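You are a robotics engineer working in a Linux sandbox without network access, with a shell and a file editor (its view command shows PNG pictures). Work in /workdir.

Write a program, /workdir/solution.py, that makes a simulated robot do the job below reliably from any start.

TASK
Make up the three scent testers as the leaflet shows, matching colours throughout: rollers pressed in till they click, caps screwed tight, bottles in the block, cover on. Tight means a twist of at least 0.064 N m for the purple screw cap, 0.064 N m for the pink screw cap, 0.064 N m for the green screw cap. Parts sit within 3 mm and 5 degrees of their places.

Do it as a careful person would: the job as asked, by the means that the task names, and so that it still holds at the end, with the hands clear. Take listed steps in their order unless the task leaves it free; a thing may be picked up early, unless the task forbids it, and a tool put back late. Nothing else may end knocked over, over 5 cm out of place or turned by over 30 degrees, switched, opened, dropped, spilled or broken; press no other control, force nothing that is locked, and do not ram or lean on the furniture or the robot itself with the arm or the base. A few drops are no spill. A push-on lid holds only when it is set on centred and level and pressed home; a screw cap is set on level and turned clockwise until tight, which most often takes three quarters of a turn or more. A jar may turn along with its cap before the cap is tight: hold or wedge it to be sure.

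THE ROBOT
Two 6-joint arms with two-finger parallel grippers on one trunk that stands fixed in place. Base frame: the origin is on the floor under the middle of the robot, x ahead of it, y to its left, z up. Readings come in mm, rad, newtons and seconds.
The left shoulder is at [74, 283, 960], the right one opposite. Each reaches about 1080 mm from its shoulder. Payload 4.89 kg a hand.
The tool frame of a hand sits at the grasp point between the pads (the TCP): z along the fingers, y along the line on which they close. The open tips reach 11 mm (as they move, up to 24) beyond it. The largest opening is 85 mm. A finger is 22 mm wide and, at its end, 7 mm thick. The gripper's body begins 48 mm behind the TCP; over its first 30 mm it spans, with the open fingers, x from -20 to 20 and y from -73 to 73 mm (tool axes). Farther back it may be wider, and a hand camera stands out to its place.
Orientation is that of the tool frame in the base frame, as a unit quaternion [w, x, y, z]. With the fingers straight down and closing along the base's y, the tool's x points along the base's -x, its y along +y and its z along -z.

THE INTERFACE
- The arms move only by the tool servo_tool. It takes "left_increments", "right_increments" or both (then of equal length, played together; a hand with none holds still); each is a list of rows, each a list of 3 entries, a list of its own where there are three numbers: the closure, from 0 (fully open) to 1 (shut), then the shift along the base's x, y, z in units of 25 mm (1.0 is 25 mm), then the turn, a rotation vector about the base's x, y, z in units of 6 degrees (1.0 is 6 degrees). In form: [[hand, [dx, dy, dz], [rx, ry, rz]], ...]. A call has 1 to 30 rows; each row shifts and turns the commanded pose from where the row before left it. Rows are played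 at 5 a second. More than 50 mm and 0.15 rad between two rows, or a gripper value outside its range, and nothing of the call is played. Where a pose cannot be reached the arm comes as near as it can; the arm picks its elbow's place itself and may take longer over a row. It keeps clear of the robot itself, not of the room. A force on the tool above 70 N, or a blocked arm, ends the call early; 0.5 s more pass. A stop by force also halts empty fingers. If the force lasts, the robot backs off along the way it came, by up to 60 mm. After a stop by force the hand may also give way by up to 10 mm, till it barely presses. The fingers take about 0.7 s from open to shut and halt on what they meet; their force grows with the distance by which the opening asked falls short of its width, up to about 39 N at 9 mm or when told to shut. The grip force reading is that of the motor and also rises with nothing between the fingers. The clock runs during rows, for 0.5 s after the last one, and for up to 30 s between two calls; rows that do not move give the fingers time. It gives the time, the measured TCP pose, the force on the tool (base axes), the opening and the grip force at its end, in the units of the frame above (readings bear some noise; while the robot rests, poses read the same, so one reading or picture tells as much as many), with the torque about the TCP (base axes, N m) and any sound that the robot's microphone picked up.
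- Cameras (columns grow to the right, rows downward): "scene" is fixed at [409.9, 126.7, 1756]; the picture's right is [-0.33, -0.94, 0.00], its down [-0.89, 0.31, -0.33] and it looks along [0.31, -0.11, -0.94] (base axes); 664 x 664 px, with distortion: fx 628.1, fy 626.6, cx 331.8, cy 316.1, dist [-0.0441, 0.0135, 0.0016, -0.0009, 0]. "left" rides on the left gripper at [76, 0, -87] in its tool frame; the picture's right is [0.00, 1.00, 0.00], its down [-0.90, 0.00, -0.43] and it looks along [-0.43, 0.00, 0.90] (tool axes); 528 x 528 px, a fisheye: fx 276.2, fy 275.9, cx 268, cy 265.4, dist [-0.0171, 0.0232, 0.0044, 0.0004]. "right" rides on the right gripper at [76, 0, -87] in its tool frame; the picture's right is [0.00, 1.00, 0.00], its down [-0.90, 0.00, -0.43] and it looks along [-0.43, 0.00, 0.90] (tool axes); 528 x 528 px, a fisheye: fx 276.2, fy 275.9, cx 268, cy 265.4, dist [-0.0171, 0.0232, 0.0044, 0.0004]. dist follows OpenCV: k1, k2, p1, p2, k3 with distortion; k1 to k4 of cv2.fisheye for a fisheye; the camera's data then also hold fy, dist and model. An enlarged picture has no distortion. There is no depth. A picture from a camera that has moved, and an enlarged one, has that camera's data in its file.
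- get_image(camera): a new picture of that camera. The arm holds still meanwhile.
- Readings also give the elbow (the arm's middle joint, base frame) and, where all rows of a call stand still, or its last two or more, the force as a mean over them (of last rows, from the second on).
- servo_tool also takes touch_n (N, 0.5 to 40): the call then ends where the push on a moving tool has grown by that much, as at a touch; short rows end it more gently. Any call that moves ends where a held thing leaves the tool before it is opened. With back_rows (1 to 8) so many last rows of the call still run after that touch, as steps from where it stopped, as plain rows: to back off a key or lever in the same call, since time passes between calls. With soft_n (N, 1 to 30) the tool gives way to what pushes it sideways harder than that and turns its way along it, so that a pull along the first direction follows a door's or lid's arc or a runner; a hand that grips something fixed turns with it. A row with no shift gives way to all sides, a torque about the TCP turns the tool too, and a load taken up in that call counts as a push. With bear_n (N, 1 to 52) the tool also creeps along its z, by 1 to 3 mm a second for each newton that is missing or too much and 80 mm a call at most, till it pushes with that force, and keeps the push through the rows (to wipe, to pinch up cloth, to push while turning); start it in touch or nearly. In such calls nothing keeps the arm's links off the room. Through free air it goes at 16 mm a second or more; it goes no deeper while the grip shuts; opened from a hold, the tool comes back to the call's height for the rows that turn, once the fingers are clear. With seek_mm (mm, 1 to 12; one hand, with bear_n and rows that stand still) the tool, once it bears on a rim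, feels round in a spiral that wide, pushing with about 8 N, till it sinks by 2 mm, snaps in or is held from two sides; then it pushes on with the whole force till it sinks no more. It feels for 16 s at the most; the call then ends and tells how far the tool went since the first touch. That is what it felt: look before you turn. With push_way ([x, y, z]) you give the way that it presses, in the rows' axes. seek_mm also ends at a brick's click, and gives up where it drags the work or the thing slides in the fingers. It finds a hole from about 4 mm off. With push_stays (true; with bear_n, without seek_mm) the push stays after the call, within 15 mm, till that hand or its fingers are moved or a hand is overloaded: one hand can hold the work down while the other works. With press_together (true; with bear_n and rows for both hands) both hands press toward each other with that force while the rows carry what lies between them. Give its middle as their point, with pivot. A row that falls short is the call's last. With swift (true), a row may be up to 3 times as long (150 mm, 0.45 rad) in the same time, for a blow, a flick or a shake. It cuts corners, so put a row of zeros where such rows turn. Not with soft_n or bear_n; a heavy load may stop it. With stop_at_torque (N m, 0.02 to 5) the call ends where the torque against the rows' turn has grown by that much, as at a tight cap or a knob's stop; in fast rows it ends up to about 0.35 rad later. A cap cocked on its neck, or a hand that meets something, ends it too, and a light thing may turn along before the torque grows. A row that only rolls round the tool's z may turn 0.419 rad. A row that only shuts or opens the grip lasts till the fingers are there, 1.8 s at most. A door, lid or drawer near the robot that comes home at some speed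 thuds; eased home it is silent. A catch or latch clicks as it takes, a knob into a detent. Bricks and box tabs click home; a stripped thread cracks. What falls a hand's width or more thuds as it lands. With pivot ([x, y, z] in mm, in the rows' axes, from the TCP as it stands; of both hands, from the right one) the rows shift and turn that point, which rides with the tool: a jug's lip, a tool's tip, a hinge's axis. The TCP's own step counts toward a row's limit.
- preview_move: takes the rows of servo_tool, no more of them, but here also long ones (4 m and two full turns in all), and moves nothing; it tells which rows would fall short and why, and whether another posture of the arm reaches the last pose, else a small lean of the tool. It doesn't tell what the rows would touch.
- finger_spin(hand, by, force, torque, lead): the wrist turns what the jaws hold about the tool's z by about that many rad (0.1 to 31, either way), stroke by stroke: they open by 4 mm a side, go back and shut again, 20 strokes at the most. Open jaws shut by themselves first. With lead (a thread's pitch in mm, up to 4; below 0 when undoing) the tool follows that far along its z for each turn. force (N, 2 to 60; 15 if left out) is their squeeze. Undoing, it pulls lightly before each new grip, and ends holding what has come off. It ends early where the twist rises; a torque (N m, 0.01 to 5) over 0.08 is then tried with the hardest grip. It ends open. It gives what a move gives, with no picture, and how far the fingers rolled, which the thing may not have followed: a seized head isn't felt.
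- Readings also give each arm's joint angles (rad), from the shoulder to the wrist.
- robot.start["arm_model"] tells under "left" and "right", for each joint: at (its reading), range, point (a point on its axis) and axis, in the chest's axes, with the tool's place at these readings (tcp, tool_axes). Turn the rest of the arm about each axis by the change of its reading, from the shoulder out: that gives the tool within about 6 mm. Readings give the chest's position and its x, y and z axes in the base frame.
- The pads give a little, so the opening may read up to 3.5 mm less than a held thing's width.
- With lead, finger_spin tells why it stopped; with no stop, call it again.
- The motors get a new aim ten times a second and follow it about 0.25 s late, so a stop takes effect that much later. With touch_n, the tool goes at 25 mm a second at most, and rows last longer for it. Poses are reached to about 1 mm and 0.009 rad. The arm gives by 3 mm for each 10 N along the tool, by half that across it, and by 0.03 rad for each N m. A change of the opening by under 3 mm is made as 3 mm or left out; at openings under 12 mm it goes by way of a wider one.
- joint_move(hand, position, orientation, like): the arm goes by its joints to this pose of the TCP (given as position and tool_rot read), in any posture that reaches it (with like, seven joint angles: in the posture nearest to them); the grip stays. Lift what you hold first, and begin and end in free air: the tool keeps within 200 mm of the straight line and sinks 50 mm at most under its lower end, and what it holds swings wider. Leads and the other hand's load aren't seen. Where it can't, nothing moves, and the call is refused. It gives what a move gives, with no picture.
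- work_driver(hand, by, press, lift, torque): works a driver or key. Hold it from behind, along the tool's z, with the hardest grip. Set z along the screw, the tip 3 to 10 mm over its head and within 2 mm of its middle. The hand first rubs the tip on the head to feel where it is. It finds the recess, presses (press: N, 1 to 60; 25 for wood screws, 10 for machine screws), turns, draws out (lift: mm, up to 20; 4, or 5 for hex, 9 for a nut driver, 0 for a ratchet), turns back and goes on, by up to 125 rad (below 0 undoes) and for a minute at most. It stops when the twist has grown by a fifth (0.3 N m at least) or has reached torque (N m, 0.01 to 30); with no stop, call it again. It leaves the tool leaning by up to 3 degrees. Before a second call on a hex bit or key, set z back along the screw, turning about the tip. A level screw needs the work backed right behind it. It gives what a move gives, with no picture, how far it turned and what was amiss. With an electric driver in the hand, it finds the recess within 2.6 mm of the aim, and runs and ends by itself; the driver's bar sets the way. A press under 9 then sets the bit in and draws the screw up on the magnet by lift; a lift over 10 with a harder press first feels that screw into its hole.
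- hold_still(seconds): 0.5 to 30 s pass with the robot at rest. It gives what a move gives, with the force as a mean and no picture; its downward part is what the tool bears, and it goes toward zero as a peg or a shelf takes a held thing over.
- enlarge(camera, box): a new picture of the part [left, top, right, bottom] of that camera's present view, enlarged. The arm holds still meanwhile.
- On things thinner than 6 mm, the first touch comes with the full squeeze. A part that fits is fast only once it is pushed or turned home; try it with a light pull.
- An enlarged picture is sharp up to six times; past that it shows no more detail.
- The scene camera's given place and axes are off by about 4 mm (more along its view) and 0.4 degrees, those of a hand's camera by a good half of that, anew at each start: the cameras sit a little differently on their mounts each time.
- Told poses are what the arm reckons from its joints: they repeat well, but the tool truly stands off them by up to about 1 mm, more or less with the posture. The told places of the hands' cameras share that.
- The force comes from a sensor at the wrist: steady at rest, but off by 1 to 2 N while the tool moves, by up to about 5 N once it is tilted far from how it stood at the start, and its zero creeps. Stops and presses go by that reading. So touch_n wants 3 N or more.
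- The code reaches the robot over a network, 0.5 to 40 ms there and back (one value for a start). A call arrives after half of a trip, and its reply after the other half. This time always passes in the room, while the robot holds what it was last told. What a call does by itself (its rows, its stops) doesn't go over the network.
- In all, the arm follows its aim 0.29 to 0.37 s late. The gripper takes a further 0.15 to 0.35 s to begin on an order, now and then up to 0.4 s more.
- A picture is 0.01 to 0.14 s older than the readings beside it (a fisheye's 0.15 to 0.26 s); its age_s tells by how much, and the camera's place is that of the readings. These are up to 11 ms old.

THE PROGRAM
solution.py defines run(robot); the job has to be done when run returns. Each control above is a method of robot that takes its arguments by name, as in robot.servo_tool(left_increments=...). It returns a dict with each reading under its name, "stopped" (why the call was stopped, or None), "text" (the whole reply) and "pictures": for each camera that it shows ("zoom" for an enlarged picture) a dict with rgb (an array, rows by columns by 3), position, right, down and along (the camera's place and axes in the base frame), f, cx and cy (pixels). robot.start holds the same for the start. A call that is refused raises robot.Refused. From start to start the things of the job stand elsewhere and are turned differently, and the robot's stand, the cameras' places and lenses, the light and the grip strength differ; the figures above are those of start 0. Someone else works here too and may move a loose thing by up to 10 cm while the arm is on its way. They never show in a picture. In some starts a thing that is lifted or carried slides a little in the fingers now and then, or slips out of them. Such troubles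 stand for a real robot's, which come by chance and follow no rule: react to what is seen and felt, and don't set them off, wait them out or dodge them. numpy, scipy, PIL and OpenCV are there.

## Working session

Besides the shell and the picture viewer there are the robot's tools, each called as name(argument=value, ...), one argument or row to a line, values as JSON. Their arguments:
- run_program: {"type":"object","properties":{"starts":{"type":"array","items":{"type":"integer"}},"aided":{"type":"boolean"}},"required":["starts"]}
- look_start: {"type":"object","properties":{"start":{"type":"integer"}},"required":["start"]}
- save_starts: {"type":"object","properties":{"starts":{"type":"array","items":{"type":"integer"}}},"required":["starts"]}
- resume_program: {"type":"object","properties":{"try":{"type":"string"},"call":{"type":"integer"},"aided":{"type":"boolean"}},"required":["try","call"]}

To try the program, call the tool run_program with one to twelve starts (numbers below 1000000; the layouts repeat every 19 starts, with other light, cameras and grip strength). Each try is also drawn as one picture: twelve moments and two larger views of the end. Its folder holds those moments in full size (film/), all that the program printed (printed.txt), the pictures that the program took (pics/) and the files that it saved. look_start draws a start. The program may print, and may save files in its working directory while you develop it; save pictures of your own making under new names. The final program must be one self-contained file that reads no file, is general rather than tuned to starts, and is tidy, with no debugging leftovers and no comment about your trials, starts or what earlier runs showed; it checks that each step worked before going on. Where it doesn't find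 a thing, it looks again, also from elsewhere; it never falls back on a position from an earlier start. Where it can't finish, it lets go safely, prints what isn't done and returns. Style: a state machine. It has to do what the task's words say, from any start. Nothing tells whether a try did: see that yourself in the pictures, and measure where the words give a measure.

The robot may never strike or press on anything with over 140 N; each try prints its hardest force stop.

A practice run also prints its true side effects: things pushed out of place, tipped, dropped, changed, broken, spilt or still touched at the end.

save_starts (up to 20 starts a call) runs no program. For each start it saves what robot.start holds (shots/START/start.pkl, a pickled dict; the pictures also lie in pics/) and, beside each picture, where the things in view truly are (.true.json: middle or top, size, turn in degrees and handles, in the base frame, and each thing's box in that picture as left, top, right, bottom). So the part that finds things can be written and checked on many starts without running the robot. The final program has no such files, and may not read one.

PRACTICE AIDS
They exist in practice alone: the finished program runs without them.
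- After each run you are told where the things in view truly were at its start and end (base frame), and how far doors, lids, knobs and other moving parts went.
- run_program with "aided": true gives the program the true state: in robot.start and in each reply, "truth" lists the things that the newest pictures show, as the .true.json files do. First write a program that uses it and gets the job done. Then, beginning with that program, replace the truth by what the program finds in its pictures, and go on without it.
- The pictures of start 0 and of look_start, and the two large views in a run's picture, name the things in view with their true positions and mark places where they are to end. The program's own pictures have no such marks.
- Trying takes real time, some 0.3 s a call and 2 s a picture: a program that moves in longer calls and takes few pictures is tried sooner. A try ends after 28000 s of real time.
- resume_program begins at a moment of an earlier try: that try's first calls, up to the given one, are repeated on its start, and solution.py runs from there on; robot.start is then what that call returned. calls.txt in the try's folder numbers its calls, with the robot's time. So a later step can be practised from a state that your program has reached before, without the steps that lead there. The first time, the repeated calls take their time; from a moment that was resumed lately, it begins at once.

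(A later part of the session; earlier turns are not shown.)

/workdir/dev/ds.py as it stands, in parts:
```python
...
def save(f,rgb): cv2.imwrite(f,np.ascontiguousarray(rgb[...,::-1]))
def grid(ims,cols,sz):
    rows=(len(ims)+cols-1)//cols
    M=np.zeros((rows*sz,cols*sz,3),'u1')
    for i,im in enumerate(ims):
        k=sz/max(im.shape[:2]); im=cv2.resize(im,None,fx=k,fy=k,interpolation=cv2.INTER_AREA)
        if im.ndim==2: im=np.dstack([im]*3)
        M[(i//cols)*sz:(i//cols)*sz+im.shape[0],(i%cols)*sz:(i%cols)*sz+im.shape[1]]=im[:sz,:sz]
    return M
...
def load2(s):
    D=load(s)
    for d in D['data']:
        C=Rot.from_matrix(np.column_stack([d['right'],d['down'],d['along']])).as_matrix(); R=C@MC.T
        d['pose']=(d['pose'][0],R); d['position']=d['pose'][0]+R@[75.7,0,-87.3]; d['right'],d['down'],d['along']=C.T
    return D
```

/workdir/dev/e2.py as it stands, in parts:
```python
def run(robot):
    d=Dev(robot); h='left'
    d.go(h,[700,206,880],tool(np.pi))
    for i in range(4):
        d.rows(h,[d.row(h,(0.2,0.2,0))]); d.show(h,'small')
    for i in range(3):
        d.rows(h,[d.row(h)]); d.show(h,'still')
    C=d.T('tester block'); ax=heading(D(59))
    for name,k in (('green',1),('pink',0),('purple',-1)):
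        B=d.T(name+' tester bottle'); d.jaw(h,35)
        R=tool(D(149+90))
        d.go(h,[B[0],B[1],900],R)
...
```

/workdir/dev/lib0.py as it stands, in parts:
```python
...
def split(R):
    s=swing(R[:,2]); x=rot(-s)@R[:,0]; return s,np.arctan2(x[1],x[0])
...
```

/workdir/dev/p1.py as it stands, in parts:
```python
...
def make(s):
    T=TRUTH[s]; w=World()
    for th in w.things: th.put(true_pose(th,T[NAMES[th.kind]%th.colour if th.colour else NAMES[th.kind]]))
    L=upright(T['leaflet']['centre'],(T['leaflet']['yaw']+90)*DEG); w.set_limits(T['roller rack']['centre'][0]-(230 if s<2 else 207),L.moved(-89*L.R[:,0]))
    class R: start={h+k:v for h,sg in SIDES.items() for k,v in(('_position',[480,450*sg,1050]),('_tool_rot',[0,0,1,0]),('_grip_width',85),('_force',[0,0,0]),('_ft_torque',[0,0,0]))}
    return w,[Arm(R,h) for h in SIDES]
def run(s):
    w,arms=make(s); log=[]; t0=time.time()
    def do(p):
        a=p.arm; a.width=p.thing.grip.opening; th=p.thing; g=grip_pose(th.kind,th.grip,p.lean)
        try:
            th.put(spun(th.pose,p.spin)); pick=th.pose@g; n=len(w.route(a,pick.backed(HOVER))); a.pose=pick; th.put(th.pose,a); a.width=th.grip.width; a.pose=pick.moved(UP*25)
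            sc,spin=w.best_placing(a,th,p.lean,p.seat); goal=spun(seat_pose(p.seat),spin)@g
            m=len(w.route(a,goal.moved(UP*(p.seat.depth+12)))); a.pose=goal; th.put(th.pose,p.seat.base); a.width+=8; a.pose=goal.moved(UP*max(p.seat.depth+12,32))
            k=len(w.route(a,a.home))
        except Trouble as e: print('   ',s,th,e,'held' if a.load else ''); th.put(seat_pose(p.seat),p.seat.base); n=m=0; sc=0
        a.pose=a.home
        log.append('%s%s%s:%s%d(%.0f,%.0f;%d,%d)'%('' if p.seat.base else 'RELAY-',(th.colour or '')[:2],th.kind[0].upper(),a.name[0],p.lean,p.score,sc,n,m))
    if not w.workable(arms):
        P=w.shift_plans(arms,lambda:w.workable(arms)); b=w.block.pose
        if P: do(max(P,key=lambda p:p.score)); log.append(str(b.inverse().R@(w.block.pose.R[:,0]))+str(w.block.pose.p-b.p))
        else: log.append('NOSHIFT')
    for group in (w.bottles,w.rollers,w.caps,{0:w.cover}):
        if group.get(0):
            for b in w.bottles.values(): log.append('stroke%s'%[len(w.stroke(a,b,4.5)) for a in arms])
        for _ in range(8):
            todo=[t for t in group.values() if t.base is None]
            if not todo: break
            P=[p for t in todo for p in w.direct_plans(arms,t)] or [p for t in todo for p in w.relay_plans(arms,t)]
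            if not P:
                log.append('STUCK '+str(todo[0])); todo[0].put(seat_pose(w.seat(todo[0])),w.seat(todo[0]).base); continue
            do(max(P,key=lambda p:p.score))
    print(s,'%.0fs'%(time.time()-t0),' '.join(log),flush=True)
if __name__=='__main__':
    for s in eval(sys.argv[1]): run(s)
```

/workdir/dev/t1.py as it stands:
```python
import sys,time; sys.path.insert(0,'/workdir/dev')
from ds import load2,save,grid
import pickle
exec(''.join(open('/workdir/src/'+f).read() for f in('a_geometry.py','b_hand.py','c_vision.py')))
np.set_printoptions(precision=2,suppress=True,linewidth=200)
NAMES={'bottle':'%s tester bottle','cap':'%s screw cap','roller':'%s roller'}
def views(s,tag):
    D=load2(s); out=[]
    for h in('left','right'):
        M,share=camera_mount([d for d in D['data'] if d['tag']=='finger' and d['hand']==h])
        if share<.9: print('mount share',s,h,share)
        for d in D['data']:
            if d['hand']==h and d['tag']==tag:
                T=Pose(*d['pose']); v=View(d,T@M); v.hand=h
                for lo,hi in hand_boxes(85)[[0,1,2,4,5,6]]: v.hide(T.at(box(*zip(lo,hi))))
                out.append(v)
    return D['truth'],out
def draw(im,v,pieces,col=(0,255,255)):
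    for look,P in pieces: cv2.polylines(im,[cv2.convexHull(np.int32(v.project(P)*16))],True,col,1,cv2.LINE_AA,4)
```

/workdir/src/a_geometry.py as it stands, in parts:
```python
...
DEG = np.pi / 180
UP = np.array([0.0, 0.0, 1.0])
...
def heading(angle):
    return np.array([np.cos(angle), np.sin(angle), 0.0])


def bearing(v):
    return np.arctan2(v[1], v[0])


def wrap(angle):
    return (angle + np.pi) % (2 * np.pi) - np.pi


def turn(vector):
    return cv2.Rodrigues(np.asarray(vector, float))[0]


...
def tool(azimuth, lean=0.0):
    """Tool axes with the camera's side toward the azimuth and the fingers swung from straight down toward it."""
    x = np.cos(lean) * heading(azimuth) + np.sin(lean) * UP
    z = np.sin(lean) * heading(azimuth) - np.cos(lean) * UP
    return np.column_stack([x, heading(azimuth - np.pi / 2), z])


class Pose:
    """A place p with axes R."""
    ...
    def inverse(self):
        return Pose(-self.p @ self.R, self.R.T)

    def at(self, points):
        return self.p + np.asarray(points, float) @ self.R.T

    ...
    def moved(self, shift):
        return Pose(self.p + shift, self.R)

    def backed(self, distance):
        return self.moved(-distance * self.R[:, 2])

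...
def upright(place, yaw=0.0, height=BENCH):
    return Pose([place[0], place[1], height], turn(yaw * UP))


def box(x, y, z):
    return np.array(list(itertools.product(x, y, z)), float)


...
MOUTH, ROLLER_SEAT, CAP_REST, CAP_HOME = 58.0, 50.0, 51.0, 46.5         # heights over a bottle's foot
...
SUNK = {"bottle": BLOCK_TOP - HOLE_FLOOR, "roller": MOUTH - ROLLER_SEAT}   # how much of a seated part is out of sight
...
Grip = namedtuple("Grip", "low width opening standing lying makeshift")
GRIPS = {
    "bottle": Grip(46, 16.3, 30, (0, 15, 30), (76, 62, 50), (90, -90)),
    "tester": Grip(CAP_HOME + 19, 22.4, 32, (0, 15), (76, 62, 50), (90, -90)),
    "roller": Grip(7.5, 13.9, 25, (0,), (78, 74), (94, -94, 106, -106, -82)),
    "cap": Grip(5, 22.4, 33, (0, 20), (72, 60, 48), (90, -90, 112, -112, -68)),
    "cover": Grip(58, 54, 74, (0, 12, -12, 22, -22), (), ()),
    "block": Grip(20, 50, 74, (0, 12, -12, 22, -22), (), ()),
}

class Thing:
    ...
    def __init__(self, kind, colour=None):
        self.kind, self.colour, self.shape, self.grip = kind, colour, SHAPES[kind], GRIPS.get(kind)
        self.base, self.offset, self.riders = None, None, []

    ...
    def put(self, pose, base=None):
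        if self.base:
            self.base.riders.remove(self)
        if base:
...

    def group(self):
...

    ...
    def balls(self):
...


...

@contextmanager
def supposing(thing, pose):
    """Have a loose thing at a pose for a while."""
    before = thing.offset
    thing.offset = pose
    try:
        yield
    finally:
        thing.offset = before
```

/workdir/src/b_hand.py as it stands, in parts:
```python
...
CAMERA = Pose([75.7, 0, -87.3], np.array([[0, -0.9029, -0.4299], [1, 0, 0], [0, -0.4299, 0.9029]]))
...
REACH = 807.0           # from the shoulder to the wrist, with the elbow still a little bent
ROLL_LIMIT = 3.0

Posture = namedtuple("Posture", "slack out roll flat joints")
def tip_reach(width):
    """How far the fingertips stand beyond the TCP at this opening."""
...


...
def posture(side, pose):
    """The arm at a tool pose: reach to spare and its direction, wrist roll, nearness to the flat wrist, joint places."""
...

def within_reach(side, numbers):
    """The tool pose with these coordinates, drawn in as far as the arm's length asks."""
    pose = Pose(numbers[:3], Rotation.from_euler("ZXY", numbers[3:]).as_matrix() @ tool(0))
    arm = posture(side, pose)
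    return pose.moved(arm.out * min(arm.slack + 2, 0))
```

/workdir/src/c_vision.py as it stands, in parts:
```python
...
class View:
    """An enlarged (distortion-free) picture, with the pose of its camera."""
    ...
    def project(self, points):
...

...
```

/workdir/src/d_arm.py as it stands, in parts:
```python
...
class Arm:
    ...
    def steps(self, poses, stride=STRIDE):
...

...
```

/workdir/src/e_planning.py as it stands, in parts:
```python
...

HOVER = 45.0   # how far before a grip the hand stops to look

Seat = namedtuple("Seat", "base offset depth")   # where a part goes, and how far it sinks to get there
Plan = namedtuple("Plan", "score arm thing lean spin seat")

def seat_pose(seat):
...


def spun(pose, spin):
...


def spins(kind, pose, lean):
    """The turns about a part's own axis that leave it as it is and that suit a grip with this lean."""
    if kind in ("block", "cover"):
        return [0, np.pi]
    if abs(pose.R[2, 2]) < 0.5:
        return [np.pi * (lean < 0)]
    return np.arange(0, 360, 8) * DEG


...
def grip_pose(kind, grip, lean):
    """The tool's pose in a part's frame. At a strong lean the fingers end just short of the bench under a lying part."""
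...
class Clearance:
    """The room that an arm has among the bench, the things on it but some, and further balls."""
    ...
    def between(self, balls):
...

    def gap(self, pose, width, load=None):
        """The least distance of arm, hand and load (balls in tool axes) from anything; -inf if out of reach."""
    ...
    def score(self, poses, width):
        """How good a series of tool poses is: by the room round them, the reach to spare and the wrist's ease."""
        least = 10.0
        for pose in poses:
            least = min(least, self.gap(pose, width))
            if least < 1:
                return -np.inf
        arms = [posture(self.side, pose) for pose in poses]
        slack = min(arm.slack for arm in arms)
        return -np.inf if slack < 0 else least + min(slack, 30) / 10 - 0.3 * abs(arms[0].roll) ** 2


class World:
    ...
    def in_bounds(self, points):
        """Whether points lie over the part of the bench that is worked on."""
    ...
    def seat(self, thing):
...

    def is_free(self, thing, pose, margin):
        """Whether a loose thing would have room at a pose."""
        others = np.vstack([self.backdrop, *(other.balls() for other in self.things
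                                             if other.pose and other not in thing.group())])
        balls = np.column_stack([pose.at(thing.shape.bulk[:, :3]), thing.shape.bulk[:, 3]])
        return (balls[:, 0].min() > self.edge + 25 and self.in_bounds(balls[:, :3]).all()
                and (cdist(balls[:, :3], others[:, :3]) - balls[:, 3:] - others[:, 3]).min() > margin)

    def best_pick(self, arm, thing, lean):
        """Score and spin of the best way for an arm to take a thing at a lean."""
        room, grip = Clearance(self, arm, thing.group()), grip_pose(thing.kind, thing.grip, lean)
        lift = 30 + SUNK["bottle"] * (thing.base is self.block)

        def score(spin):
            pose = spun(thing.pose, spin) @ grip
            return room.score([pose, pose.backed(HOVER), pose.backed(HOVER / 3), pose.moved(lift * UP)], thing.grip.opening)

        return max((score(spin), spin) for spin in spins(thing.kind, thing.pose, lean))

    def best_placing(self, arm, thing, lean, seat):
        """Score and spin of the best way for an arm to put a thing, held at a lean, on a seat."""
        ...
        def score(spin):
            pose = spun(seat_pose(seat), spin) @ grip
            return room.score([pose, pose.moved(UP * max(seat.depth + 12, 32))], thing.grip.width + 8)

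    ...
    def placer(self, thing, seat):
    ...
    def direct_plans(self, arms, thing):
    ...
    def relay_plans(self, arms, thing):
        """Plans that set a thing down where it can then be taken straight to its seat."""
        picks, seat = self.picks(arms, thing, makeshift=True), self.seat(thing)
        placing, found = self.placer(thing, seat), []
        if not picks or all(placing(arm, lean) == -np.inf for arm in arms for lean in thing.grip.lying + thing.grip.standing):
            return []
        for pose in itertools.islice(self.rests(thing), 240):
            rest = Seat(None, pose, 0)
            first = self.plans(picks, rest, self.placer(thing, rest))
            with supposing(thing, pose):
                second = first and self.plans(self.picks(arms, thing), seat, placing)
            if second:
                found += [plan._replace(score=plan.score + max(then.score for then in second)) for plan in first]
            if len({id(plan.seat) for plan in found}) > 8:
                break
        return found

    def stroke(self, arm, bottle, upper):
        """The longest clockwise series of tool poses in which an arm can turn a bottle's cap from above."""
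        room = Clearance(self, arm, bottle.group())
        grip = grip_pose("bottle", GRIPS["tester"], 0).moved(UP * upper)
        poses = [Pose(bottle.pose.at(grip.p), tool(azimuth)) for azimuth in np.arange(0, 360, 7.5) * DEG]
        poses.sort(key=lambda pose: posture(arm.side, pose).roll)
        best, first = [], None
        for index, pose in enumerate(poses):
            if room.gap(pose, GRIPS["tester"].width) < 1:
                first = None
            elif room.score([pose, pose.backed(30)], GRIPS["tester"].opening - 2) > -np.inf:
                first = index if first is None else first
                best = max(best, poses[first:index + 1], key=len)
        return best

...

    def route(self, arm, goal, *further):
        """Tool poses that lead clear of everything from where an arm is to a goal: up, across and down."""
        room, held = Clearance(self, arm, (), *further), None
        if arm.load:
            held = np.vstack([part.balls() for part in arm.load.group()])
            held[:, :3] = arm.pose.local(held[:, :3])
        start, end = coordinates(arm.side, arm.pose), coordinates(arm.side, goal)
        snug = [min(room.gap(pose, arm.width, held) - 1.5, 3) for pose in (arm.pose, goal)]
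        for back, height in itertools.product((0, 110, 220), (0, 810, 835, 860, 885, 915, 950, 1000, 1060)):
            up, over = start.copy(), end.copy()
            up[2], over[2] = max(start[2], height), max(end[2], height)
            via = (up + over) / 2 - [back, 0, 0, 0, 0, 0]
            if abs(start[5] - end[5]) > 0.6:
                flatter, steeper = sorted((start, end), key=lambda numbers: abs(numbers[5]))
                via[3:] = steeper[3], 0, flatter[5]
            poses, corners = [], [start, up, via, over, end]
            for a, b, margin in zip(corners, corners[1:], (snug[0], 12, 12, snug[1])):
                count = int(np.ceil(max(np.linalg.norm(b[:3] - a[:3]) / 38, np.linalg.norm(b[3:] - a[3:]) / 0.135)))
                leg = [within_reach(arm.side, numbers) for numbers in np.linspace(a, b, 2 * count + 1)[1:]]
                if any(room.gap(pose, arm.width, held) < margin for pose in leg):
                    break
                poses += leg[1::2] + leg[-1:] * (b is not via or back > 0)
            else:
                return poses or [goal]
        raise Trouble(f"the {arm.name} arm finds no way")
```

```bash
cd /workdir && python3 - <<'E'
s=open('src/a_geometry.py').read()
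i=s.index('@contextmanager')
s=s[:i]+'''@contextmanager
def in_thought(things):
    """Lets things be moved about for a while and then puts them back as they were."""
    before = [(thing.base, thing.offset, list(thing.riders)) for thing in things]
    try:
        yield
    finally:
        for thing, state in zip(things, before):
            thing.base, thing.offset, thing.riders = state
'''
s=s.replace('''    "tester": Grip(CAP_HOME + 19, 22.4, 32, (0, 15), (76, 62, 50), (90, -90)),
''','''    "tester": Grip(CAP_HOME + 19, 22.4, 31, (0,), (76, 62, 50), (90, -90)),
    "body": Grip(8, 24.8, 50, (78,), (), ()),
''')
open('src/a_geometry.py','w').write(s)

s=open('src/e_planning.py').read()
s=s.replace('''            with supposing(thing, pose):
''','''            with in_thought([thing]):
                thing.put(pose)
''')
s=s.replace('''        lift = 30 + SUNK["bottle"] * (thing.base is self.block)

''','''
''').replace('pose.moved(lift * UP)','pose.moved(LIFT * UP)').replace('max(seat.depth + 12, 32)','max(seat.depth + 12, LIFT)')
s=s.replace('''HOVER = 45.0   # how far before a grip the hand stops to look
''','''HOVER = 45.0   # how far before a grip the hand stops to look
LIFT = 32.0    # how far it rises straight up from a grip or a release
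''')
i=s.index('    def stroke('); j=s.index('    def route(')
s=s[:i]+'''    def stroke(self, arm, bottle, cap_height):
        """The longest clockwise series of tool poses in which an arm can turn a bottle's cap from above."""
        room, grip = Clearance(self, arm, bottle.group()), GRIPS["tester"]
        place = bottle.pose.at(grip_pose("bottle", grip, 0).p + UP * (cap_height - CAP_HOME))
        poses = [Pose(place, tool(azimuth)) for azimuth in np.arange(0, 2 * np.pi - 0.01, STROKE_STEP)]
        poses.sort(key=lambda pose: posture(arm.side, pose).roll)
        best, first = [], None
        for index, pose in enumerate(poses):
            if room.gap(pose, grip.width) < 1:
                first = None
            elif room.score([pose, pose.backed(HOVER)], grip.opening) > -np.inf:
                first = index if first is None else first
                best = max(best, poses[first:index + 1], key=len)
        return best

    def station(self, arm, helper, bottle):
        """Where an arm can twist a tester's cap while the helper holds the body: the helper's pose and the twist's ends."""
        rooms = [Clearance(self, each, bottle.group()) for each in (arm, helper)]
        top, side = grip_pose("bottle", GRIPS["tester"], 0), grip_pose("bottle", GRIPS["body"], GRIPS["body"].standing[0])
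        spots = box(np.arange(self.edge + 70, self.leaflet.p[0] - 60, 40), np.arange(-200, 201, 40), (785, 815, 850, 885))
        for spot in sorted(spots, key=lambda spot: np.linalg.norm((spot - bottle.pose.p)[:2]) + 3 * spot[2]):
            with in_thought([bottle]):
                bottle.offset = self.block.pose.inverse() @ Pose(spot)
                if rooms[0].between(bottle.balls()) < 18:
                    continue
            for azimuth in np.arange(90, 151, 15) * DEG * -helper.side:
                foot = upright(spot, azimuth, spot[2])
                hold, ends = foot @ side, [spun(foot, spin) @ top for spin in (TWIST / 2, -TWIST / 2)]
                if (rooms[1].score([hold, hold.backed(35), hold.backed(70)], GRIPS["body"].opening) > 10
                        and rooms[0].score([*ends, foot @ top], GRIPS["tester"].opening) > 10):
                    return hold, ends
        return None

    def rehearse(self, arms, least=-np.inf):
        """The loose parts in the order in which they go in best, and the score of the hardest of these steps."""
        def ease(thing):
            leans = thing.grip.standing if thing.kind in ("bottle", "cover") else thing.grip.lying
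            return max(self.best_placing(arm, thing, lean, self.seat(thing))[0] - rank
                       for arm in arms for rank, lean in enumerate(leans))

        stages = [[thing for thing in parts if thing.base is None]
                  for parts in (self.bottles.values(), self.rollers.values(), self.caps.values(), [self.cover])]
        places = {thing: thing.pose for stage in stages for thing in stage}
        order, worst = [], np.inf
        with in_thought(self.things):
            for thing in sum(stages[:3], []):
                thing.put(seat_pose(self.seat(thing)), self.seat(thing).base)
            if not all(any(len(self.stroke(arm, bottle, CAP_REST)) * STROKE_STEP > np.pi for arm in arms)
                       for bottle in self.bottles.values()):
                worst = -np.inf
            for stage in reversed(stages):
                while stage and worst >= least:
                    scores = [ease(thing) for thing in stage]
                    order.insert(0, stage.pop(np.argmax(scores)))
                    order[0].put(places[order[0]])
                    worst = min(worst, max(scores))
        return order, worst

    def shift_plans(self, arms, least):
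        """Plans that move the block as little as will give all further steps this score."""
        block, picks = self.block, self.picks(arms, self.block)
        changes = [(far * heading(way * DEG), yaw * DEG) for far in (20, 32, 43, 75, 110)
                   for yaw in (0, 14, -14, 26, -26) for way in (180, 140, 220, 100, 260)]
        for shift, yaw in changes * bool(picks):
            rest = Seat(None, upright(block.pose.p + shift, bearing(block.pose.R[:, 0]) + yaw), 0)
            plans = self.is_free(block, rest.offset, 12) and self.plans(picks, rest, self.placer(block, rest))
            with in_thought([block]):
                block.put(rest.offset)
                if plans and self.rehearse(arms, least)[1] >= least:
                    return plans
        return []

'''+s[j:]
s=s.replace('''
Seat = namedtuple''','''STROKE_STEP, TWIST = 7.5 * DEG, 90 * DEG   # a screwing stroke's step, and the length of a tightening stroke

Seat = namedtuple''')
open('src/e_planning.py','w').write(s)

s=open('dev/p1.py').read()
s=s.replace("th.put(th.pose,p.seat.base); a.width+=8","th.put(seat_pose(p.seat),p.seat.base); a.width+=8")
i=s.index('    if not w.workable'); j=s.index("    print(s,'%.0fs")
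s=s[:i]+'''    order,worst=w.rehearse(arms); log.append('worst %.0f'%worst)
    if worst<4:
        P=w.shift_plans(arms,5); b=w.block.pose
        if P: do(max(P,key=lambda p:p.score)); log.append('%.0f'%(wrap(bearing(w.block.pose.R[:,0])-bearing(b.R[:,0]))/DEG)+str(w.block.pose.p-b.p)); order,worst=w.rehearse(arms); log.append('worst %.0f'%worst)
        else: log.append('NOSHIFT')
    for th in order:
        if th is w.cover:
            for b in w.bottles.values():
                a=max(arms,key=lambda a:len(w.stroke(a,b,CAP_REST))); st=w.station(a,arms[1-arms.index(a)],b)
                log.append('%s%d'%(a.name[0],len(w.stroke(a,b,CAP_REST)))+(str((st[1][0].p-b.pose.p*[1,1,0]).astype(int))+'%d'%(bearing(st[0].R[:,2])/DEG) if st else 'NOSTATION'))
        for _ in range(3):
            if th.base: break
            P=w.direct_plans(arms,th) or w.relay_plans(arms,th)
            if not P:
                log.append('STUCK '+str(th)); th.put(seat_pose(w.seat(th)),w.seat(th).base); continue
            do(max(P,key=lambda p:p.score))
'''+s[j:]
open('dev/p1.py','w').write(s)
E
export OMP_NUM_THREADS=1; (python3 dev/p1.py "range(0,19,2)" > /tmp/p0.txt 2>&1 &  python3 dev/p1.py "range(1,19,2)" > /tmp/p1.txt 2>&1; wait); cat /tmp/p0.txt /tmp/p1.txt | sed -E 's/;[0-9]+,[0-9]+//g'
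```

```text
0 6s worst 12 grB:l0(26,13) piB:l0(26,13) puB:l0(26,13) piR:r78(25,13) grR:l78(26,13) puR:r78(23,13) piC:l72(25,12) puC:r72(25,12) grC:l72(24,13) l46[-26 -49 874]90 l46[-48 -86 874]90 r46[-69  -2 874]-90 C:l0(25,12)
2 6s worst 12 puB:r0(26,13) piB:r0(26,13) grB:l0(26,13) RELAY-piR:r-94(46,13) piR:l78(24,12) puR:r78(26,13) grR:r78(23,13) piC:r72(24,12) puC:r72(24,13) grC:r72(25,13) l46[ 99   0 874]105 l46[ 88   1 874]105 l45[ -3 -78 874]90 C:l0(25,13)
4 8s worst -inf RELAY-B:r12(23,12) 26[-20.   0.   0.] worst 10 puB:r0(24,11) piB:l15(22,12) grB:l30(22,12) STUCK pink roller puR:l78(25,12) grR:r78(20,13) piC:l72(24,11) puC:r72(23,12) STUCK green cap l46[-85   1 874]90 r43[-96  42 874]-90 r43[-106   82  874]-90 C:l12(20,9)
6 8s worst -inf RELAY-B:l12(15,12) -14[-20.   0.   0.] worst 10 puB:l0(24,11) piB:l0(25,12) grB:l0(26,13) piR:r74(22,11) RELAY-grR:l-94(44,12) grR:l74(23,12) puR:r78(25,12) piC:r72(24,11) grC:r60(16,7) RELAY-puC:r90(45,13) puC:r72(25,12) l45[-57 -19 874]90 l42[-66 -61 874]90 l42[ -74 -102  874]90 C:l0(23,10)
8 5s worst 10 puB:l0(25,13) piB:l0(26,13) grB:l0(26,13) puR:r78(23,13) piR:l78(26,13) grR:l78(26,13) grC:l72(25,13) piC:l60(19,10) puC:l72(24,12) l46[  0 -85 874]90 l46[   1 -100  874]90 l46[ -38 -114  874]90 C:l0(26,13)
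10 7s worst -inf RELAY-B:l12(20,11) 0[-15.3  12.9   0. ] worst 10 puB:l0(24,11) piB:l0(25,12) grB:l0(26,13) piR:r78(23,10) grR:r78(23,10) puR:r78(24,12) piC:r72(22,11) puC:r72(23,12) STUCK green cap l45[-47 -58 874]90 l42[-54 -99 874]90 l42[ -61 -141  874]90 C:l0(23,10)
12 6s worst 8 puB:r0(26,13) grB:r0(26,13) piB:l0(26,13) RELAY-puR:r-94(46,13) puR:l78(25,12) STUCK pink roller grR:r74(23,13) RELAY-puC:r-90(42,12) puC:r60(23,12) piC:l72(19,7) grC:l72(24,11) r46[-131   35  904]-90 l46[-10 -87 874]90 l46[-48 -49 874]90 C:l0(26,13)
14 5s worst 10 piB:l15(23,12) puB:r0(26,13) grB:l0(26,13) grR:l74(23,12) piR:l78(20,10) puR:r78(25,13) grC:r60(23,12) piC:r60(21,12) puC:r72(25,13) r45[-123   25  904]-90 r42[-111  -14  904]-90 l46[-58 -53 874]90 C:l12(22,11)
16 7s worst 11 puB:r0(26,13) piB:l0(26,13) grB:r0(26,13) grR:r78(25,12) RELAY-piR:r-94(45,12) piR:r78(25,13) puR:l78(26,13) grC:r72(21,9) piC:l72(24,11) RELAY-puC:l90(41,13) puC:l72(26,13) r46[-49  33 874]-90 r46[-82   7 874]-90 r46[-114  -19  874]-90 C:l0(25,13)
18 6s worst 11 piB:l0(26,13) puB:l0(26,13) grB:l0(26,13) piR:l78(18,13) grR:r78(20,13) puR:l78(25,13) piC:r72(24,11) puC:r72(24,13) grC:r72(24,13) l46[   8 -117  874]90 l46[-15 -83 874]90 l46[ 41  31 874]105 C:l0(25,13)
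    1 pink cap the right arm finds no way held
1 6s worst 8 puB:l0(25,12) piB:l0(26,13) grB:r0(26,13) RELAY-piR:r-94(46,13) piR:l78(25,13) puR:l78(26,13) grR:l78(26,13) puC:r72(18,7) piC:r48(19,0) grC:r72(24,11) l46[-45 -94 874]90 l46[ -4 -86 874]90 l46[ -2 -77 874]90 C:l0(25,13)
3 7s worst 11 puB:l0(26,13) grB:l0(26,13) piB:l0(26,13) piR:r78(24,11) puR:l78(26,13) RELAY-grR:l94(46,12) grR:r78(26,13) piC:r72(20,8) RELAY-grC:l90(47,13) grC:l72(26,13) puC:r72(20,9) r46[-46  44 874]-90 r46[-40  86 874]-90 r46[-33 127 874]-90 C:l0(25,12)
5 6s worst 12 piB:l0(26,13) grB:r0(26,13) puB:l0(26,13) puR:r78(25,13) piR:r78(26,13) grR:r78(24,13) piC:l72(22,12) grC:r72(25,13) puC:l72(25,13) l45[ 72  -3 874]90 r46[-25  72 874]-90 r46[ -2 107 874]-90 C:l0(25,12)
7 6s worst 10 grB:r0(26,13) puB:l0(26,13) piB:l0(26,13) piR:l74(23,11) grR:r78(24,12) puR:r78(26,13) piC:l60(23,12) grC:l72(25,12) puC:r72(25,12) l45[-89 -33 874]90 r46[-92   8 874]-90 r46[-94  49 874]-90 C:l0(25,13)
9 5s worst 10 grB:l15(23,13) piB:l0(26,13) puB:l0(26,13) grR:r78(20,8) piR:r78(19,8) puR:r78(20,12) grC:r60(23,12) piC:r72(25,12) puC:r72(24,12) l45[-78  -8 874]105 l45[-72 -50 874]105 l45[-105  -11  874]105 C:l0(26,13)
11 5s worst 10 puB:l0(26,13) piB:l0(26,13) grB:l0(26,13) puR:l78(15,12) piR:l78(24,12) grR:l78(25,12) piC:l48(22,12) puC:l48(23,13) grC:r72(24,12) l46[-60 -84 874]105 l46[-78 -46 874]105 l46[-55  -7 874]105 C:l0(25,13)
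13 5s worst 10 puB:l0(26,13) piB:l0(26,13) grB:l0(26,13) piR:r74(20,11) puR:l78(24,11) RELAY-grR:r-94(46,12) grR:l78(25,13) piC:r72(21,9) puC:l72(24,11) grC:r72(25,12) l45[-44 -98 874]105 l45[-52 -57 874]105 l45[-59 -15 874]105 C:l0(25,13)
15 5s worst 8 puB:l0(26,13) piB:l0(26,13) grB:r0(26,13) puR:r78(25,13) piR:l78(16,13) grR:l78(25,13) piC:l72(19,8) puC:r72(21,8) grC:r72(24,12) l46[-33 -58 874]90 l46[  8 -64 874]90 l46[  9 -69 874]90 C:l0(26,13)
17 6s worst 10 grB:r0(26,13) piB:l0(25,12) puB:r0(26,13) piR:r74(19,11) puR:r78(23,12) grR:r78(23,13) piC:r72(20,9) puC:r72(25,13) grC:r72(26,13) l45[-99  -9 874]90 l45[-97  -8 874]90 r46[-134  -46  874]-105 C:l12(23,12)
```

```bash
cd /workdir && cat > dev/p2.py <<'E'
exec(open('/workdir/dev/p1.py').read().split("if __name__")[0])
def why(w,arms,th):
    print(th,th.middle,bearing(th.pose.R[:,2])/DEG)
    for a in arms:
        for lean in th.grip.lying+th.grip.makeshift:
            pose=spun(th.pose,np.pi*(lean<0))@grip_pose(th.kind,th.grip,lean); st=posture(a.side,pose)
            if st.slack<-30: continue
            gaps={}
            for o in w.things:
                if o is th: continue
                r=Clearance(w,a,[t for t in w.things if t is not o]); r.edge=2000; g=r.gap(pose.moved(st.out*min(st.slack,0)),th.grip.opening)
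                if g<4: gaps[str(o)]=round(g,1)
            print('   ',a.name,lean,'slack %.0f %.0f %.0f roll %.2f'%(st.slack,posture(a.side,pose.backed(HOVER)).slack,posture(a.side,pose.moved(UP*32)).slack,st.roll),gaps if abs(st.roll)<3 else '')
def fill(w,*g):
    for G in g:
        for t in G.values(): t.put(seat_pose(w.seat(t)),w.seat(t).base)
w,A=make(4); why(w,A,w.rollers['pink']); fill(w,w.bottles,w.rollers); why(w,A,w.caps['green'])
w,A=make(10); fill(w,w.bottles,w.rollers); why(w,A,w.caps['green'])
w,A=make(12); why(w,A,w.rollers['pink'])
for k in('roller','cap'):
    for l in GRIPS[k].lying+GRIPS[k].makeshift: g=grip_pose(k,GRIPS[k],l); print(k,l,g.p,'past %.1f'%(tip_reach(GRIPS[k].width)+g.p[0]/g.R[0,2]))
E
python3 dev/p2.py; python3 - <<'E'
import sys; sys.path.insert(0,'/workdir/dev')
exec(open('/workdir/dev/t1.py').read())
ims=[]
for s,n in((12,'pink roller'),(4,'pink roller'),(10,'green screw cap')):
    D=load2(s); P=np.array(D['truth'][n]['centre']); best=None
    for d in D['data']:
        if d['tag']=='surveyzoom':
            v=View(d,Pose(*d['pose'])@CAMERA); u=v.project(P); e=np.linalg.norm(u-264)
            if best is None or e<best[0]: best=e,v,u
    _,v,u=best; x,y=np.clip(u,90,438).astype(int); ims.append(cv2.resize(v.rgb[y-90:y+90,x-90:x+90],(400,400),interpolation=cv2.INTER_CUBIC))
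save('/tmp/a.png',grid(ims,3,400))
E
```

```text
pink roller [ 850.  -278.   757.2] 79.0
    right 78 slack 81 71 78 roll 1.88 {'rack': np.float64(0.0)}
    right 74 slack 72 61 70 roll 1.91 {'rack': np.float64(0.0)}
    right 94 slack 111 107 108 roll 1.78 {'rack': np.float64(0.5)}
    right -94 slack 111 107 108 roll -1.36 {'rack': np.float64(0.5)}
    right 106 slack 131 130 128 roll 1.71 {'rack': np.float64(0.5)}
    right -106 slack 131 130 128 roll -1.43 {'rack': np.float64(0.5)}
    right -82 slack 89 80 86 roll -1.29 {'rack': np.float64(0.0)}
green cap [797.  -63.  761.5] -69.0
    left 90 slack 34 29 31 roll -2.37 {}
    left -90 slack 34 29 31 roll 0.78 {}
    left 112 slack 113 124 111 roll -2.31 {}
    left -112 slack 113 124 111 roll 0.83 {}
    right 72 slack 100 96 97 roll -1.76 {'green bottle': np.float64(-2.3), 'green roller': np.float64(-6.3)}
    right 60 slack 98 92 95 roll -1.85 {'block': np.float64(0.8), 'green bottle': np.float64(-8.3), 'green roller': np.float64(-7.5)}
    right 48 slack 92 85 90 roll -1.96 {'block': np.float64(0.0), 'green bottle': np.float64(-8.3), 'green roller': np.float64(-7.5)}
    right 90 slack 97 93 94 roll -1.65 {}
    right -90 slack 97 93 94 roll 1.49 {}
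    right 112 slack 83 76 81 roll -1.52 {}
    right -112 slack 83 76 81 roll 1.62 {}
    right -68 slack 100 95 97 roll 1.35 {'block': np.float64(3.4), 'green bottle': np.float64(-6.5), 'green roller': np.float64(-7.5)}
green cap [956.   14.  761.5] 144.0
    left 72 slack 9 21 8 roll 0.35 {}
    left 60 slack 51 73 51 roll 0.34 {'block': np.float64(0.0), 'purple bottle': np.float64(-2.3), 'purple roller': np.float64(-7.5), 'pink roller': np.float64(-7.5), 'green roller': np.float64(-2.0)}
    left 48 slack 80 112 82 roll 0.31 {'block': np.float64(0.0), 'purple bottle': np.float64(-8.7), 'pink bottle': np.float64(-2.9), 'green bottle': np.float64(-5.2), 'purple roller': np.float64(-7.5), 'pink roller': np.float64(-7.5), 'green roller': np.float64(-7.5)}
    left -68 slack 24 39 23 roll -2.79 {'purple roller': np.float64(2.1), 'pink roller': np.float64(4.0), 'green roller': np.float64(3.4)}
    right 60 slack -28 -20 -28 roll 1.00 {'block': np.float64(0.0), 'purple bottle': np.float64(-9.1), 'pink bottle': np.float64(2.0), 'purple roller': np.float64(-7.5), 'pink roller': np.float64(-4.9), 'green roller': np.float64(2.5)}
    right 48 slack -17 -6 -16 roll 0.97 {'block': np.float64(0.0), 'purple bottle': np.float64(-12.5), 'pink bottle': np.float64(-8.3), 'green bottle': np.float64(-7.2), 'purple roller': np.float64(-7.5), 'pink roller': np.float64(-7.5), 'green roller': np.float64(-6.4)}
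pink roller [ 835.  -226.   757.2] -121.99999999999999
    right 78 slack 174 179 172 roll -1.00 {'rack': np.float64(0.0)}
    right 74 slack 185 193 184 roll -1.02 {'rack': np.float64(0.0)}
    right 94 slack 122 118 119 roll -0.94 {'rack': np.float64(0.0)}
    right -94 slack 122 118 119 roll 2.20 {'rack': np.float64(0.0)}
    right 106 slack 79 67 76 roll -0.88 {'rack': np.float64(0.0)}
    right -106 slack 79 67 76 roll 2.27 {'block': np.float64(-13.6), 'cover': np.float64(-13.6), 'rack': np.float64(-13.6), 'purple bottle': np.float64(-13.6), 'pink bottle': np.float64(-13.6), 'green bottle': np.float64(-13.6), 'purple roller': np.float64(-13.6), 'green roller': np.float64(-13.6), 'purple cap': np.float64(-13.6), 'pink cap': np.float64(-13.6), 'green cap': np.float64(-13.6)}
    right -82 slack 162 165 159 roll 2.15 {'rack': np.float64(0.0)}
roller 78 [-20.7   0.   23.3] past 3.1
roller 74 [-21.    0.   24.8] past 2.4
roller 94 [-18.2   0.   16.8] past 6.1
roller -94 [18.2  0.  16.8] past 6.1
roller 106 [-19.6   0.   11.4] past 3.9
roller -106 [19.6  0.  11.4] past 3.9
roller -82 [20.3  0.  21.8] past 3.8
cap 72 [-15.5   0.   22.9] past 7.8
cap 60 [-15.5   0.   26.6] past 6.1
cap 48 [-14.4   0.   29.3] past 4.6
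cap 90 [-13.3   0.   16. ] past 10.8
cap -90 [13.3  0.  16. ] past 10.8
cap 112 [-15.6   0.    6.2] past 7.2
cap -112 [15.6  0.   6.2] past 7.2
cap -68 [15.6  0.  24.2] past 7.2
```

View /tmp/a.png

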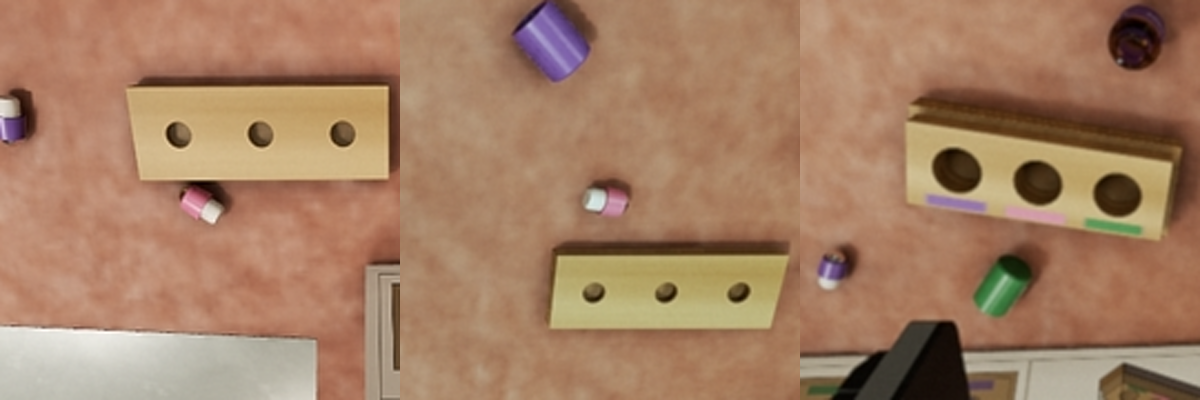

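```bash
cd /workdir && python3 - <<'E'
s=open('src/a_geometry.py').read()
s=s.replace('Grip(7.5, 13.9, 25,','Grip(7.5, 13.9, 22,').replace('Grip(5, 22.4, 33,','Grip(5, 22.4, 31,')
s=s.replace('''    "block": Grip(20, 50, 74, (0, 12, -12, 22, -22), (), ()),
''','''    "block": Grip(20, 50, 68, (0, 12, -12, 22, -22), (), ()),
    "rack": Grip(3, 44, 56, (0, 12, -12), (), ()),
''').replace('GRIPS.get(kind)','GRIPS[kind]')
open('src/a_geometry.py','w').write(s)

s=open('src/b_hand.py').read()
i=s.index('def within_reach')
s=s[:i]+'''def within_reach(side, numbers):
    """The tool pose with these coordinates, drawn in and turned back as far as the arm's length and wrist ask."""
    def pose(azimuth):
        return Pose(numbers[:3], Rotation.from_euler("ZXY", [azimuth, *numbers[4:]]).as_matrix() @ tool(0))

    out = bearing(posture(side, pose(numbers[3])).out)
    dead = np.arctan2(np.tan(np.pi - ROLL_LIMIT + 0.03), np.cos(numbers[5]))
    turned = pose(np.clip(numbers[3], out + dead, out + 2 * np.pi - dead))
    arm = posture(side, turned)
    return turned.moved(arm.out * min(arm.slack + 2, 0))
'''
s=s.replace('ROLL_LIMIT = 3.0\n','ROLL_LIMIT = 3.02\n')
open('src/b_hand.py','w').write(s)

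s=open('src/e_planning.py').read()
s=s.replace('''    if kind in ("block", "cover"):
        return [0, np.pi]''','''    if kind in ("block", "cover", "rack"):
        return [0, np.pi]''')
s=s.replace('''        slack = min(arm.slack for arm in arms)
        return -np.inf if slack < 0 else least + min(slack, 30) / 10 - 0.3 * abs(arms[0].roll) ** 2''','''        slack, roll = min(arm.slack for arm in arms), max(abs(arm.roll) for arm in arms)
        return -np.inf if slack < 0 or roll > ROLL_LIMIT - 0.05 else least + min(slack, 30) / 10 - 0.3 * roll ** 2''')
s=s.replace('''        room, grip = Clearance(self, arm, thing.group()), grip_pose(thing.kind, thing.grip, lean)
''','''        room = Clearance(self, arm, [thing] if thing is self.block else thing.group())
        grip = grip_pose(thing.kind, thing.grip, lean)
''')
s=s.replace('''            with in_thought([thing]):
                thing.put(pose)
                second = first and self.plans(self.picks(arms, thing), seat, placing)
''','''            with self.assembled(thing):
                thing.put(pose)
                second = first and self.plans(self.picks(arms, thing), seat, placing)
''')
s=s.replace('''        placing, found = self.placer(thing, seat), []
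        if not picks or all(placing(arm, lean) == -np.inf for arm in arms for lean in thing.grip.lying + thing.grip.standing):
            return []
''','''        with self.assembled(thing, only=seat.base):
            placing, found = self.placer(thing, seat), []
            placings = [placing(arm, lean) for arm in arms for lean in thing.grip.lying + thing.grip.standing]
        if not picks or max(placings) == -np.inf:
            return []
''')
s=s.replace('''    def is_free(''','''    @contextmanager
    def assembled(self, apart=None, only=None):
        """In thought, seat all bottles, rollers and caps but one; or only one."""
        with in_thought(self.things):
            for thing in self.things:
                if thing.colour and thing.base is None and thing is not apart and only in (None, thing):
                    thing.put(seat_pose(self.seat(thing)), self.seat(thing).base)
            yield

    def is_free(''')
s=s.replace('''        with in_thought(self.things):
            for thing in sum(stages[:3], []):
                thing.put(seat_pose(self.seat(thing)), self.seat(thing).base)
''','''        with self.assembled():
''')
i=s.index('    def shift_plans('); j=s.index('    def route(')
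s=s[:i]+'''    def boxed_in(self, arms, thing):
        """Whether a loose part will be out of the hands' reach once the testers stand in the block."""
        with self.assembled(thing):
            return not self.picks(arms, thing, makeshift=True)

    def shift_plans(self, arms, thing, works):
        """Plans that move a thing as little as it takes for works() to hold."""
        picks = self.picks(arms, thing, makeshift=True)
        distances = (18, 30) if thing is self.rack else (20, 32, 43, 75, 110)
        yaws = (0, 14, -14, 26, -26) if thing is self.block else (0,)
        for far, yaw, way in itertools.product(distances, yaws, (180, 135, 225, 90, 270, 45, 315, 0)) if picks else ():
            rest = Seat(None, Pose(thing.pose.p + far * heading(way * DEG), turn(yaw * DEG * UP) @ thing.pose.R), 0)
            plans = self.is_free(thing, rest.offset, 10) and self.plans(picks, rest, self.placer(thing, rest))
            with in_thought([thing]):
                thing.put(rest.offset)
                if plans and works():
                    return plans
        return []

    def room_plans(self, arms, thing):
        """Plans that shift a neighbour which keeps the hands from taking a thing."""
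        for other in self.things:
            if other is not thing and other.base is None and np.linalg.norm(other.middle - thing.middle) < 190:
                with in_thought([other]):
                    other.put(None)
                    helps = self.picks(arms, thing, makeshift=True)
                plans = helps and self.shift_plans(arms, other, lambda: self.picks(arms, thing, makeshift=True))
                if plans:
                    return plans
        return []

'''+s[j:]
s=s.replace('''        return (balls[:, 0].min() > self.edge + 25 and self.in_bounds(balls[:, :3]).all()
''','''        return (balls[:, 0].min() > self.edge + 20 and self.in_bounds(balls[:, :3]).all()
''')
open('src/e_planning.py','w').write(s)

s=open('dev/p1.py').read()
s=s.replace("w.shift_plans(arms,5)","w.shift_plans(arms,w.block,lambda:w.rehearse(arms,5)[1]>=5)")
s=s.replace('''    for th in order:
''','''    for th in order:
        if th.kind in('roller','cap') and w.boxed_in(arms,th):
            P=w.relay_plans(arms,th); log.append('BOXED '+str(th))
            if P: do(max(P,key=lambda p:p.score))
    for th in order:
''').replace("or w.relay_plans(arms,th)\n            if not P:","or w.relay_plans(arms,th) or w.room_plans(arms,th)\n            if not P:").replace('range(3):','range(4):').replace("th.kind[0].upper()","th.kind[0].upper() if th.colour else th.kind")
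s=s.replace('''def run(s):
    w,arms=make(s)''','''def run(s):
    w,arms=make(s%19)
    if s>=19:
        rng=np.random.default_rng(s)
        for th in [w.block]*(s%2)+list(rng.choice(w.things[3:]+[w.cover],3)):
            for k in range(50):
                P=Pose(th.pose.p+rng.uniform(40,100)*heading(rng.uniform(0,7)),turn(UP*rng.uniform(-1,1)*(1 if th is w.block else 3))@th.pose.R)
                if w.is_free(th,P,12) and min(np.hypot(P.p[0]-60,abs(P.p[1])-420),999)<950: th.put(P); break
    pass''')
open('dev/p1.py','w').write(s)
E
export OMP_NUM_THREADS=1; (python3 dev/p1.py "range(0,76,2)" > /tmp/p0.txt 2>&1 &  python3 dev/p1.py "range(1,76,2)" > /tmp/p1.txt 2>&1; wait); cat /tmp/p0.txt /tmp/p1.txt | sed -E 's/\([^)]*\)//g; s/ [lr]4[0-9]\[[^]]*\]-?[0-9]+//g' | grep -E 'STUCK|BOXED|NO|way|rack|Error|block'; cat /tmp/p0.txt /tmp/p1.txt | grep -c worst
```

```text
4 9s worst -inf RELAY-block:r12 26[-20.   0.   0.] worst 10 BOXED green cap RELAY-grC:r72 puB:r0 piB:l15 grB:l30 RELAY-piR:r94 piR:l74 puR:l78 grR:r78 piC:l72 puC:r72 grC:r72 cover:l12
6 9s worst -inf RELAY-block:l12 -14[-20.   0.   0.] worst 10 puB:l0 piB:l0 grB:l0 piR:r74 RELAY-grR:l-94 grR:l74 puR:r78 piC:r72 grC:r60 RELAY-puC:r90 puC:r72 cover:l0
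10 8s worst -inf RELAY-block:l12 0[-14.1  14.1   0. ] worst 10 BOXED green cap RELAY-grC:l60 puB:l0 piB:l0 grB:l0 piR:r78 grR:r78 puR:r78 piC:r72 puC:r72 grC:l72 cover:l0
12 7s worst 8 BOXED pink roller puB:r0 grB:r0 piB:l0 RELAY-puR:r-94 puR:l78 RELAY-rack:r0 piR:r78 grR:r74 RELAY-puC:r-90 puC:r60 piC:l72 grC:l72 cover:l0
32 6s worst 10 BOXED pink roller puB:l0 piB:l0 grB:l0 piR:r74 puR:l78 RELAY-grR:r-94 grR:l78 piC:r72 puC:l72 grC:r72 cover:l0
40 7s worst 12 BOXED green roller puB:r0 piB:r0 grB:l0 RELAY-piR:r-94 piR:l78 puR:r78 STUCK green roller piC:r72 puC:r72 grC:r72 cover:l0
42 9s worst -inf RELAY-block:r12 26[-20.   0.   0.] worst 10 BOXED green cap RELAY-grC:r72 puB:r0 piB:l15 grB:l30 RELAY-piR:r94 piR:l74 puR:l78 grR:r78 piC:l72 puC:r72 grC:r72 cover:l12
44 8s worst -inf RELAY-block:l12 -14[-20.   0.   0.] worst 10 puB:l0 piB:l0 grB:l0 piR:r74 RELAY-grR:l-94 grR:l74 puR:r78 piC:r72 grC:l60 RELAY-puC:l112 puC:r72 cover:l0
46 5s worst 10 puB:l0 piB:l0 grB:l0 STUCK green roller piR:l78 puR:r78 grC:l72 piC:l60 puC:l72 cover:l0
48 8s worst -inf RELAY-block:l12 0[-14.1  14.1   0. ] worst 10 BOXED green cap RELAY-grC:l60 puB:l0 piB:l0 grB:l0 STUCK pink roller grR:r78 puR:r78 piC:r72 puC:r72 grC:l72 cover:l0
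50 7s worst 8 BOXED pink roller puB:r0 grB:r0 piB:l0 RELAY-puR:r-94 puR:l78 RELAY-rack:r0 piR:r78 grR:r74 RELAY-puC:r-90 puC:r60 piC:r72 grC:l72 cover:l0
70 6s worst 10 BOXED pink roller puB:l0 piB:l0 grB:l0 piR:r74 puR:l78 RELAY-grR:r-94 grR:l78 piC:r72 puC:l72 grC:r72 cover:l0
13 5s worst 10 BOXED pink roller puB:l0 piB:l0 grB:l0 piR:r74 puR:l78 RELAY-grR:r-94 grR:l78 piC:r72 puC:l72 grC:r72 cover:l0
23 9s worst -inf RELAY-block:l22 -26[-53.  53.   0.] worst 10 grB:l0 piB:l0 puB:l0 piR:r74 puR:l74 grR:r78 piC:l60 puC:l48 grC:r72 cover:l0
25 8s worst -inf RELAY-block:l12 0[ 0. 20.  0.] worst 9 puB:l0 grB:l0 piB:l0 grR:l74 piR:l74 puR:r74 piC:l72 grC:r60 RELAY-puC:r90 puC:l72 cover:l0
29 12s worst -inf RELAY-block:r0 26[-20.   0.   0.] worst 11 grB:l0 puB:l0 piB:l0 piR:r74 grR:r78 RELAY-puR:r-82 puR:r78 piC:r72 grC:l60 puC:r72 cover:l12
33 7s worst 11 BOXED pink roller RELAY-piR:l78 puB:r0 piB:l0 grB:l0 piR:r78 grR:r78 puR:r78 piC:r72 grC:r72 puC:r72 cover:l12
49 6s worst 11 BOXED purple roller piB:l0 puB:l0 grB:l0 STUCK purple roller piR:l78 grR:r78 piC:l72 puC:r72 grC:r72 cover:l0
53 10s worst -inf RELAY-block:l0 0[-20.   0.   0.] worst 8 BOXED pink cap puB:l0 piB:l0 grB:l0 puR:r78 piR:l78 grR:l78 puC:r72 RELAY-block:l0 piC:l72 grC:r72 cover:l0
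61 9s worst -inf RELAY-block:l12 0[-14.1 -14.1   0. ] worst 10 BOXED purple roller grB:l0 piB:l0 puB:l0 piR:r78 RELAY-block:l12 puR:l78 grR:r78 piC:r72 puC:r60 grC:r72 cover:l12
65 6s worst 11 BOXED pink roller RELAY-piR:l106 BOXED green cap RELAY-grC:l72 puB:l15 piB:l0 grB:l0 piR:l78 grR:l74 puR:r78 piC:r60 puC:l72 grC:l72 cover:l0
67 10s worst -inf RELAY-block:l-12 -14[-20.   0.   0.] worst 8 puB:l15 piB:l0 grB:l0 piR:r78 puR:r78 RELAY-grR:r94 grR:l78 piC:r72 grC:l72 puC:r72 cover:l-12
69 7s worst 9 BOXED pink roller piB:l0 puB:r0 grB:r0 RELAY-puR:r-94 puR:r78 STUCK pink roller grR:l78 RELAY-piC:l90 piC:r72 puC:r72 grC:l72 cover:l0
75 6s worst 11 BOXED purple roller RELAY-puR:l78 puB:l0 grB:r15 piB:l0 piR:l78 puR:r78 grR:r78 piC:r72 puC:r72 grC:r72 cover:l0
76
```

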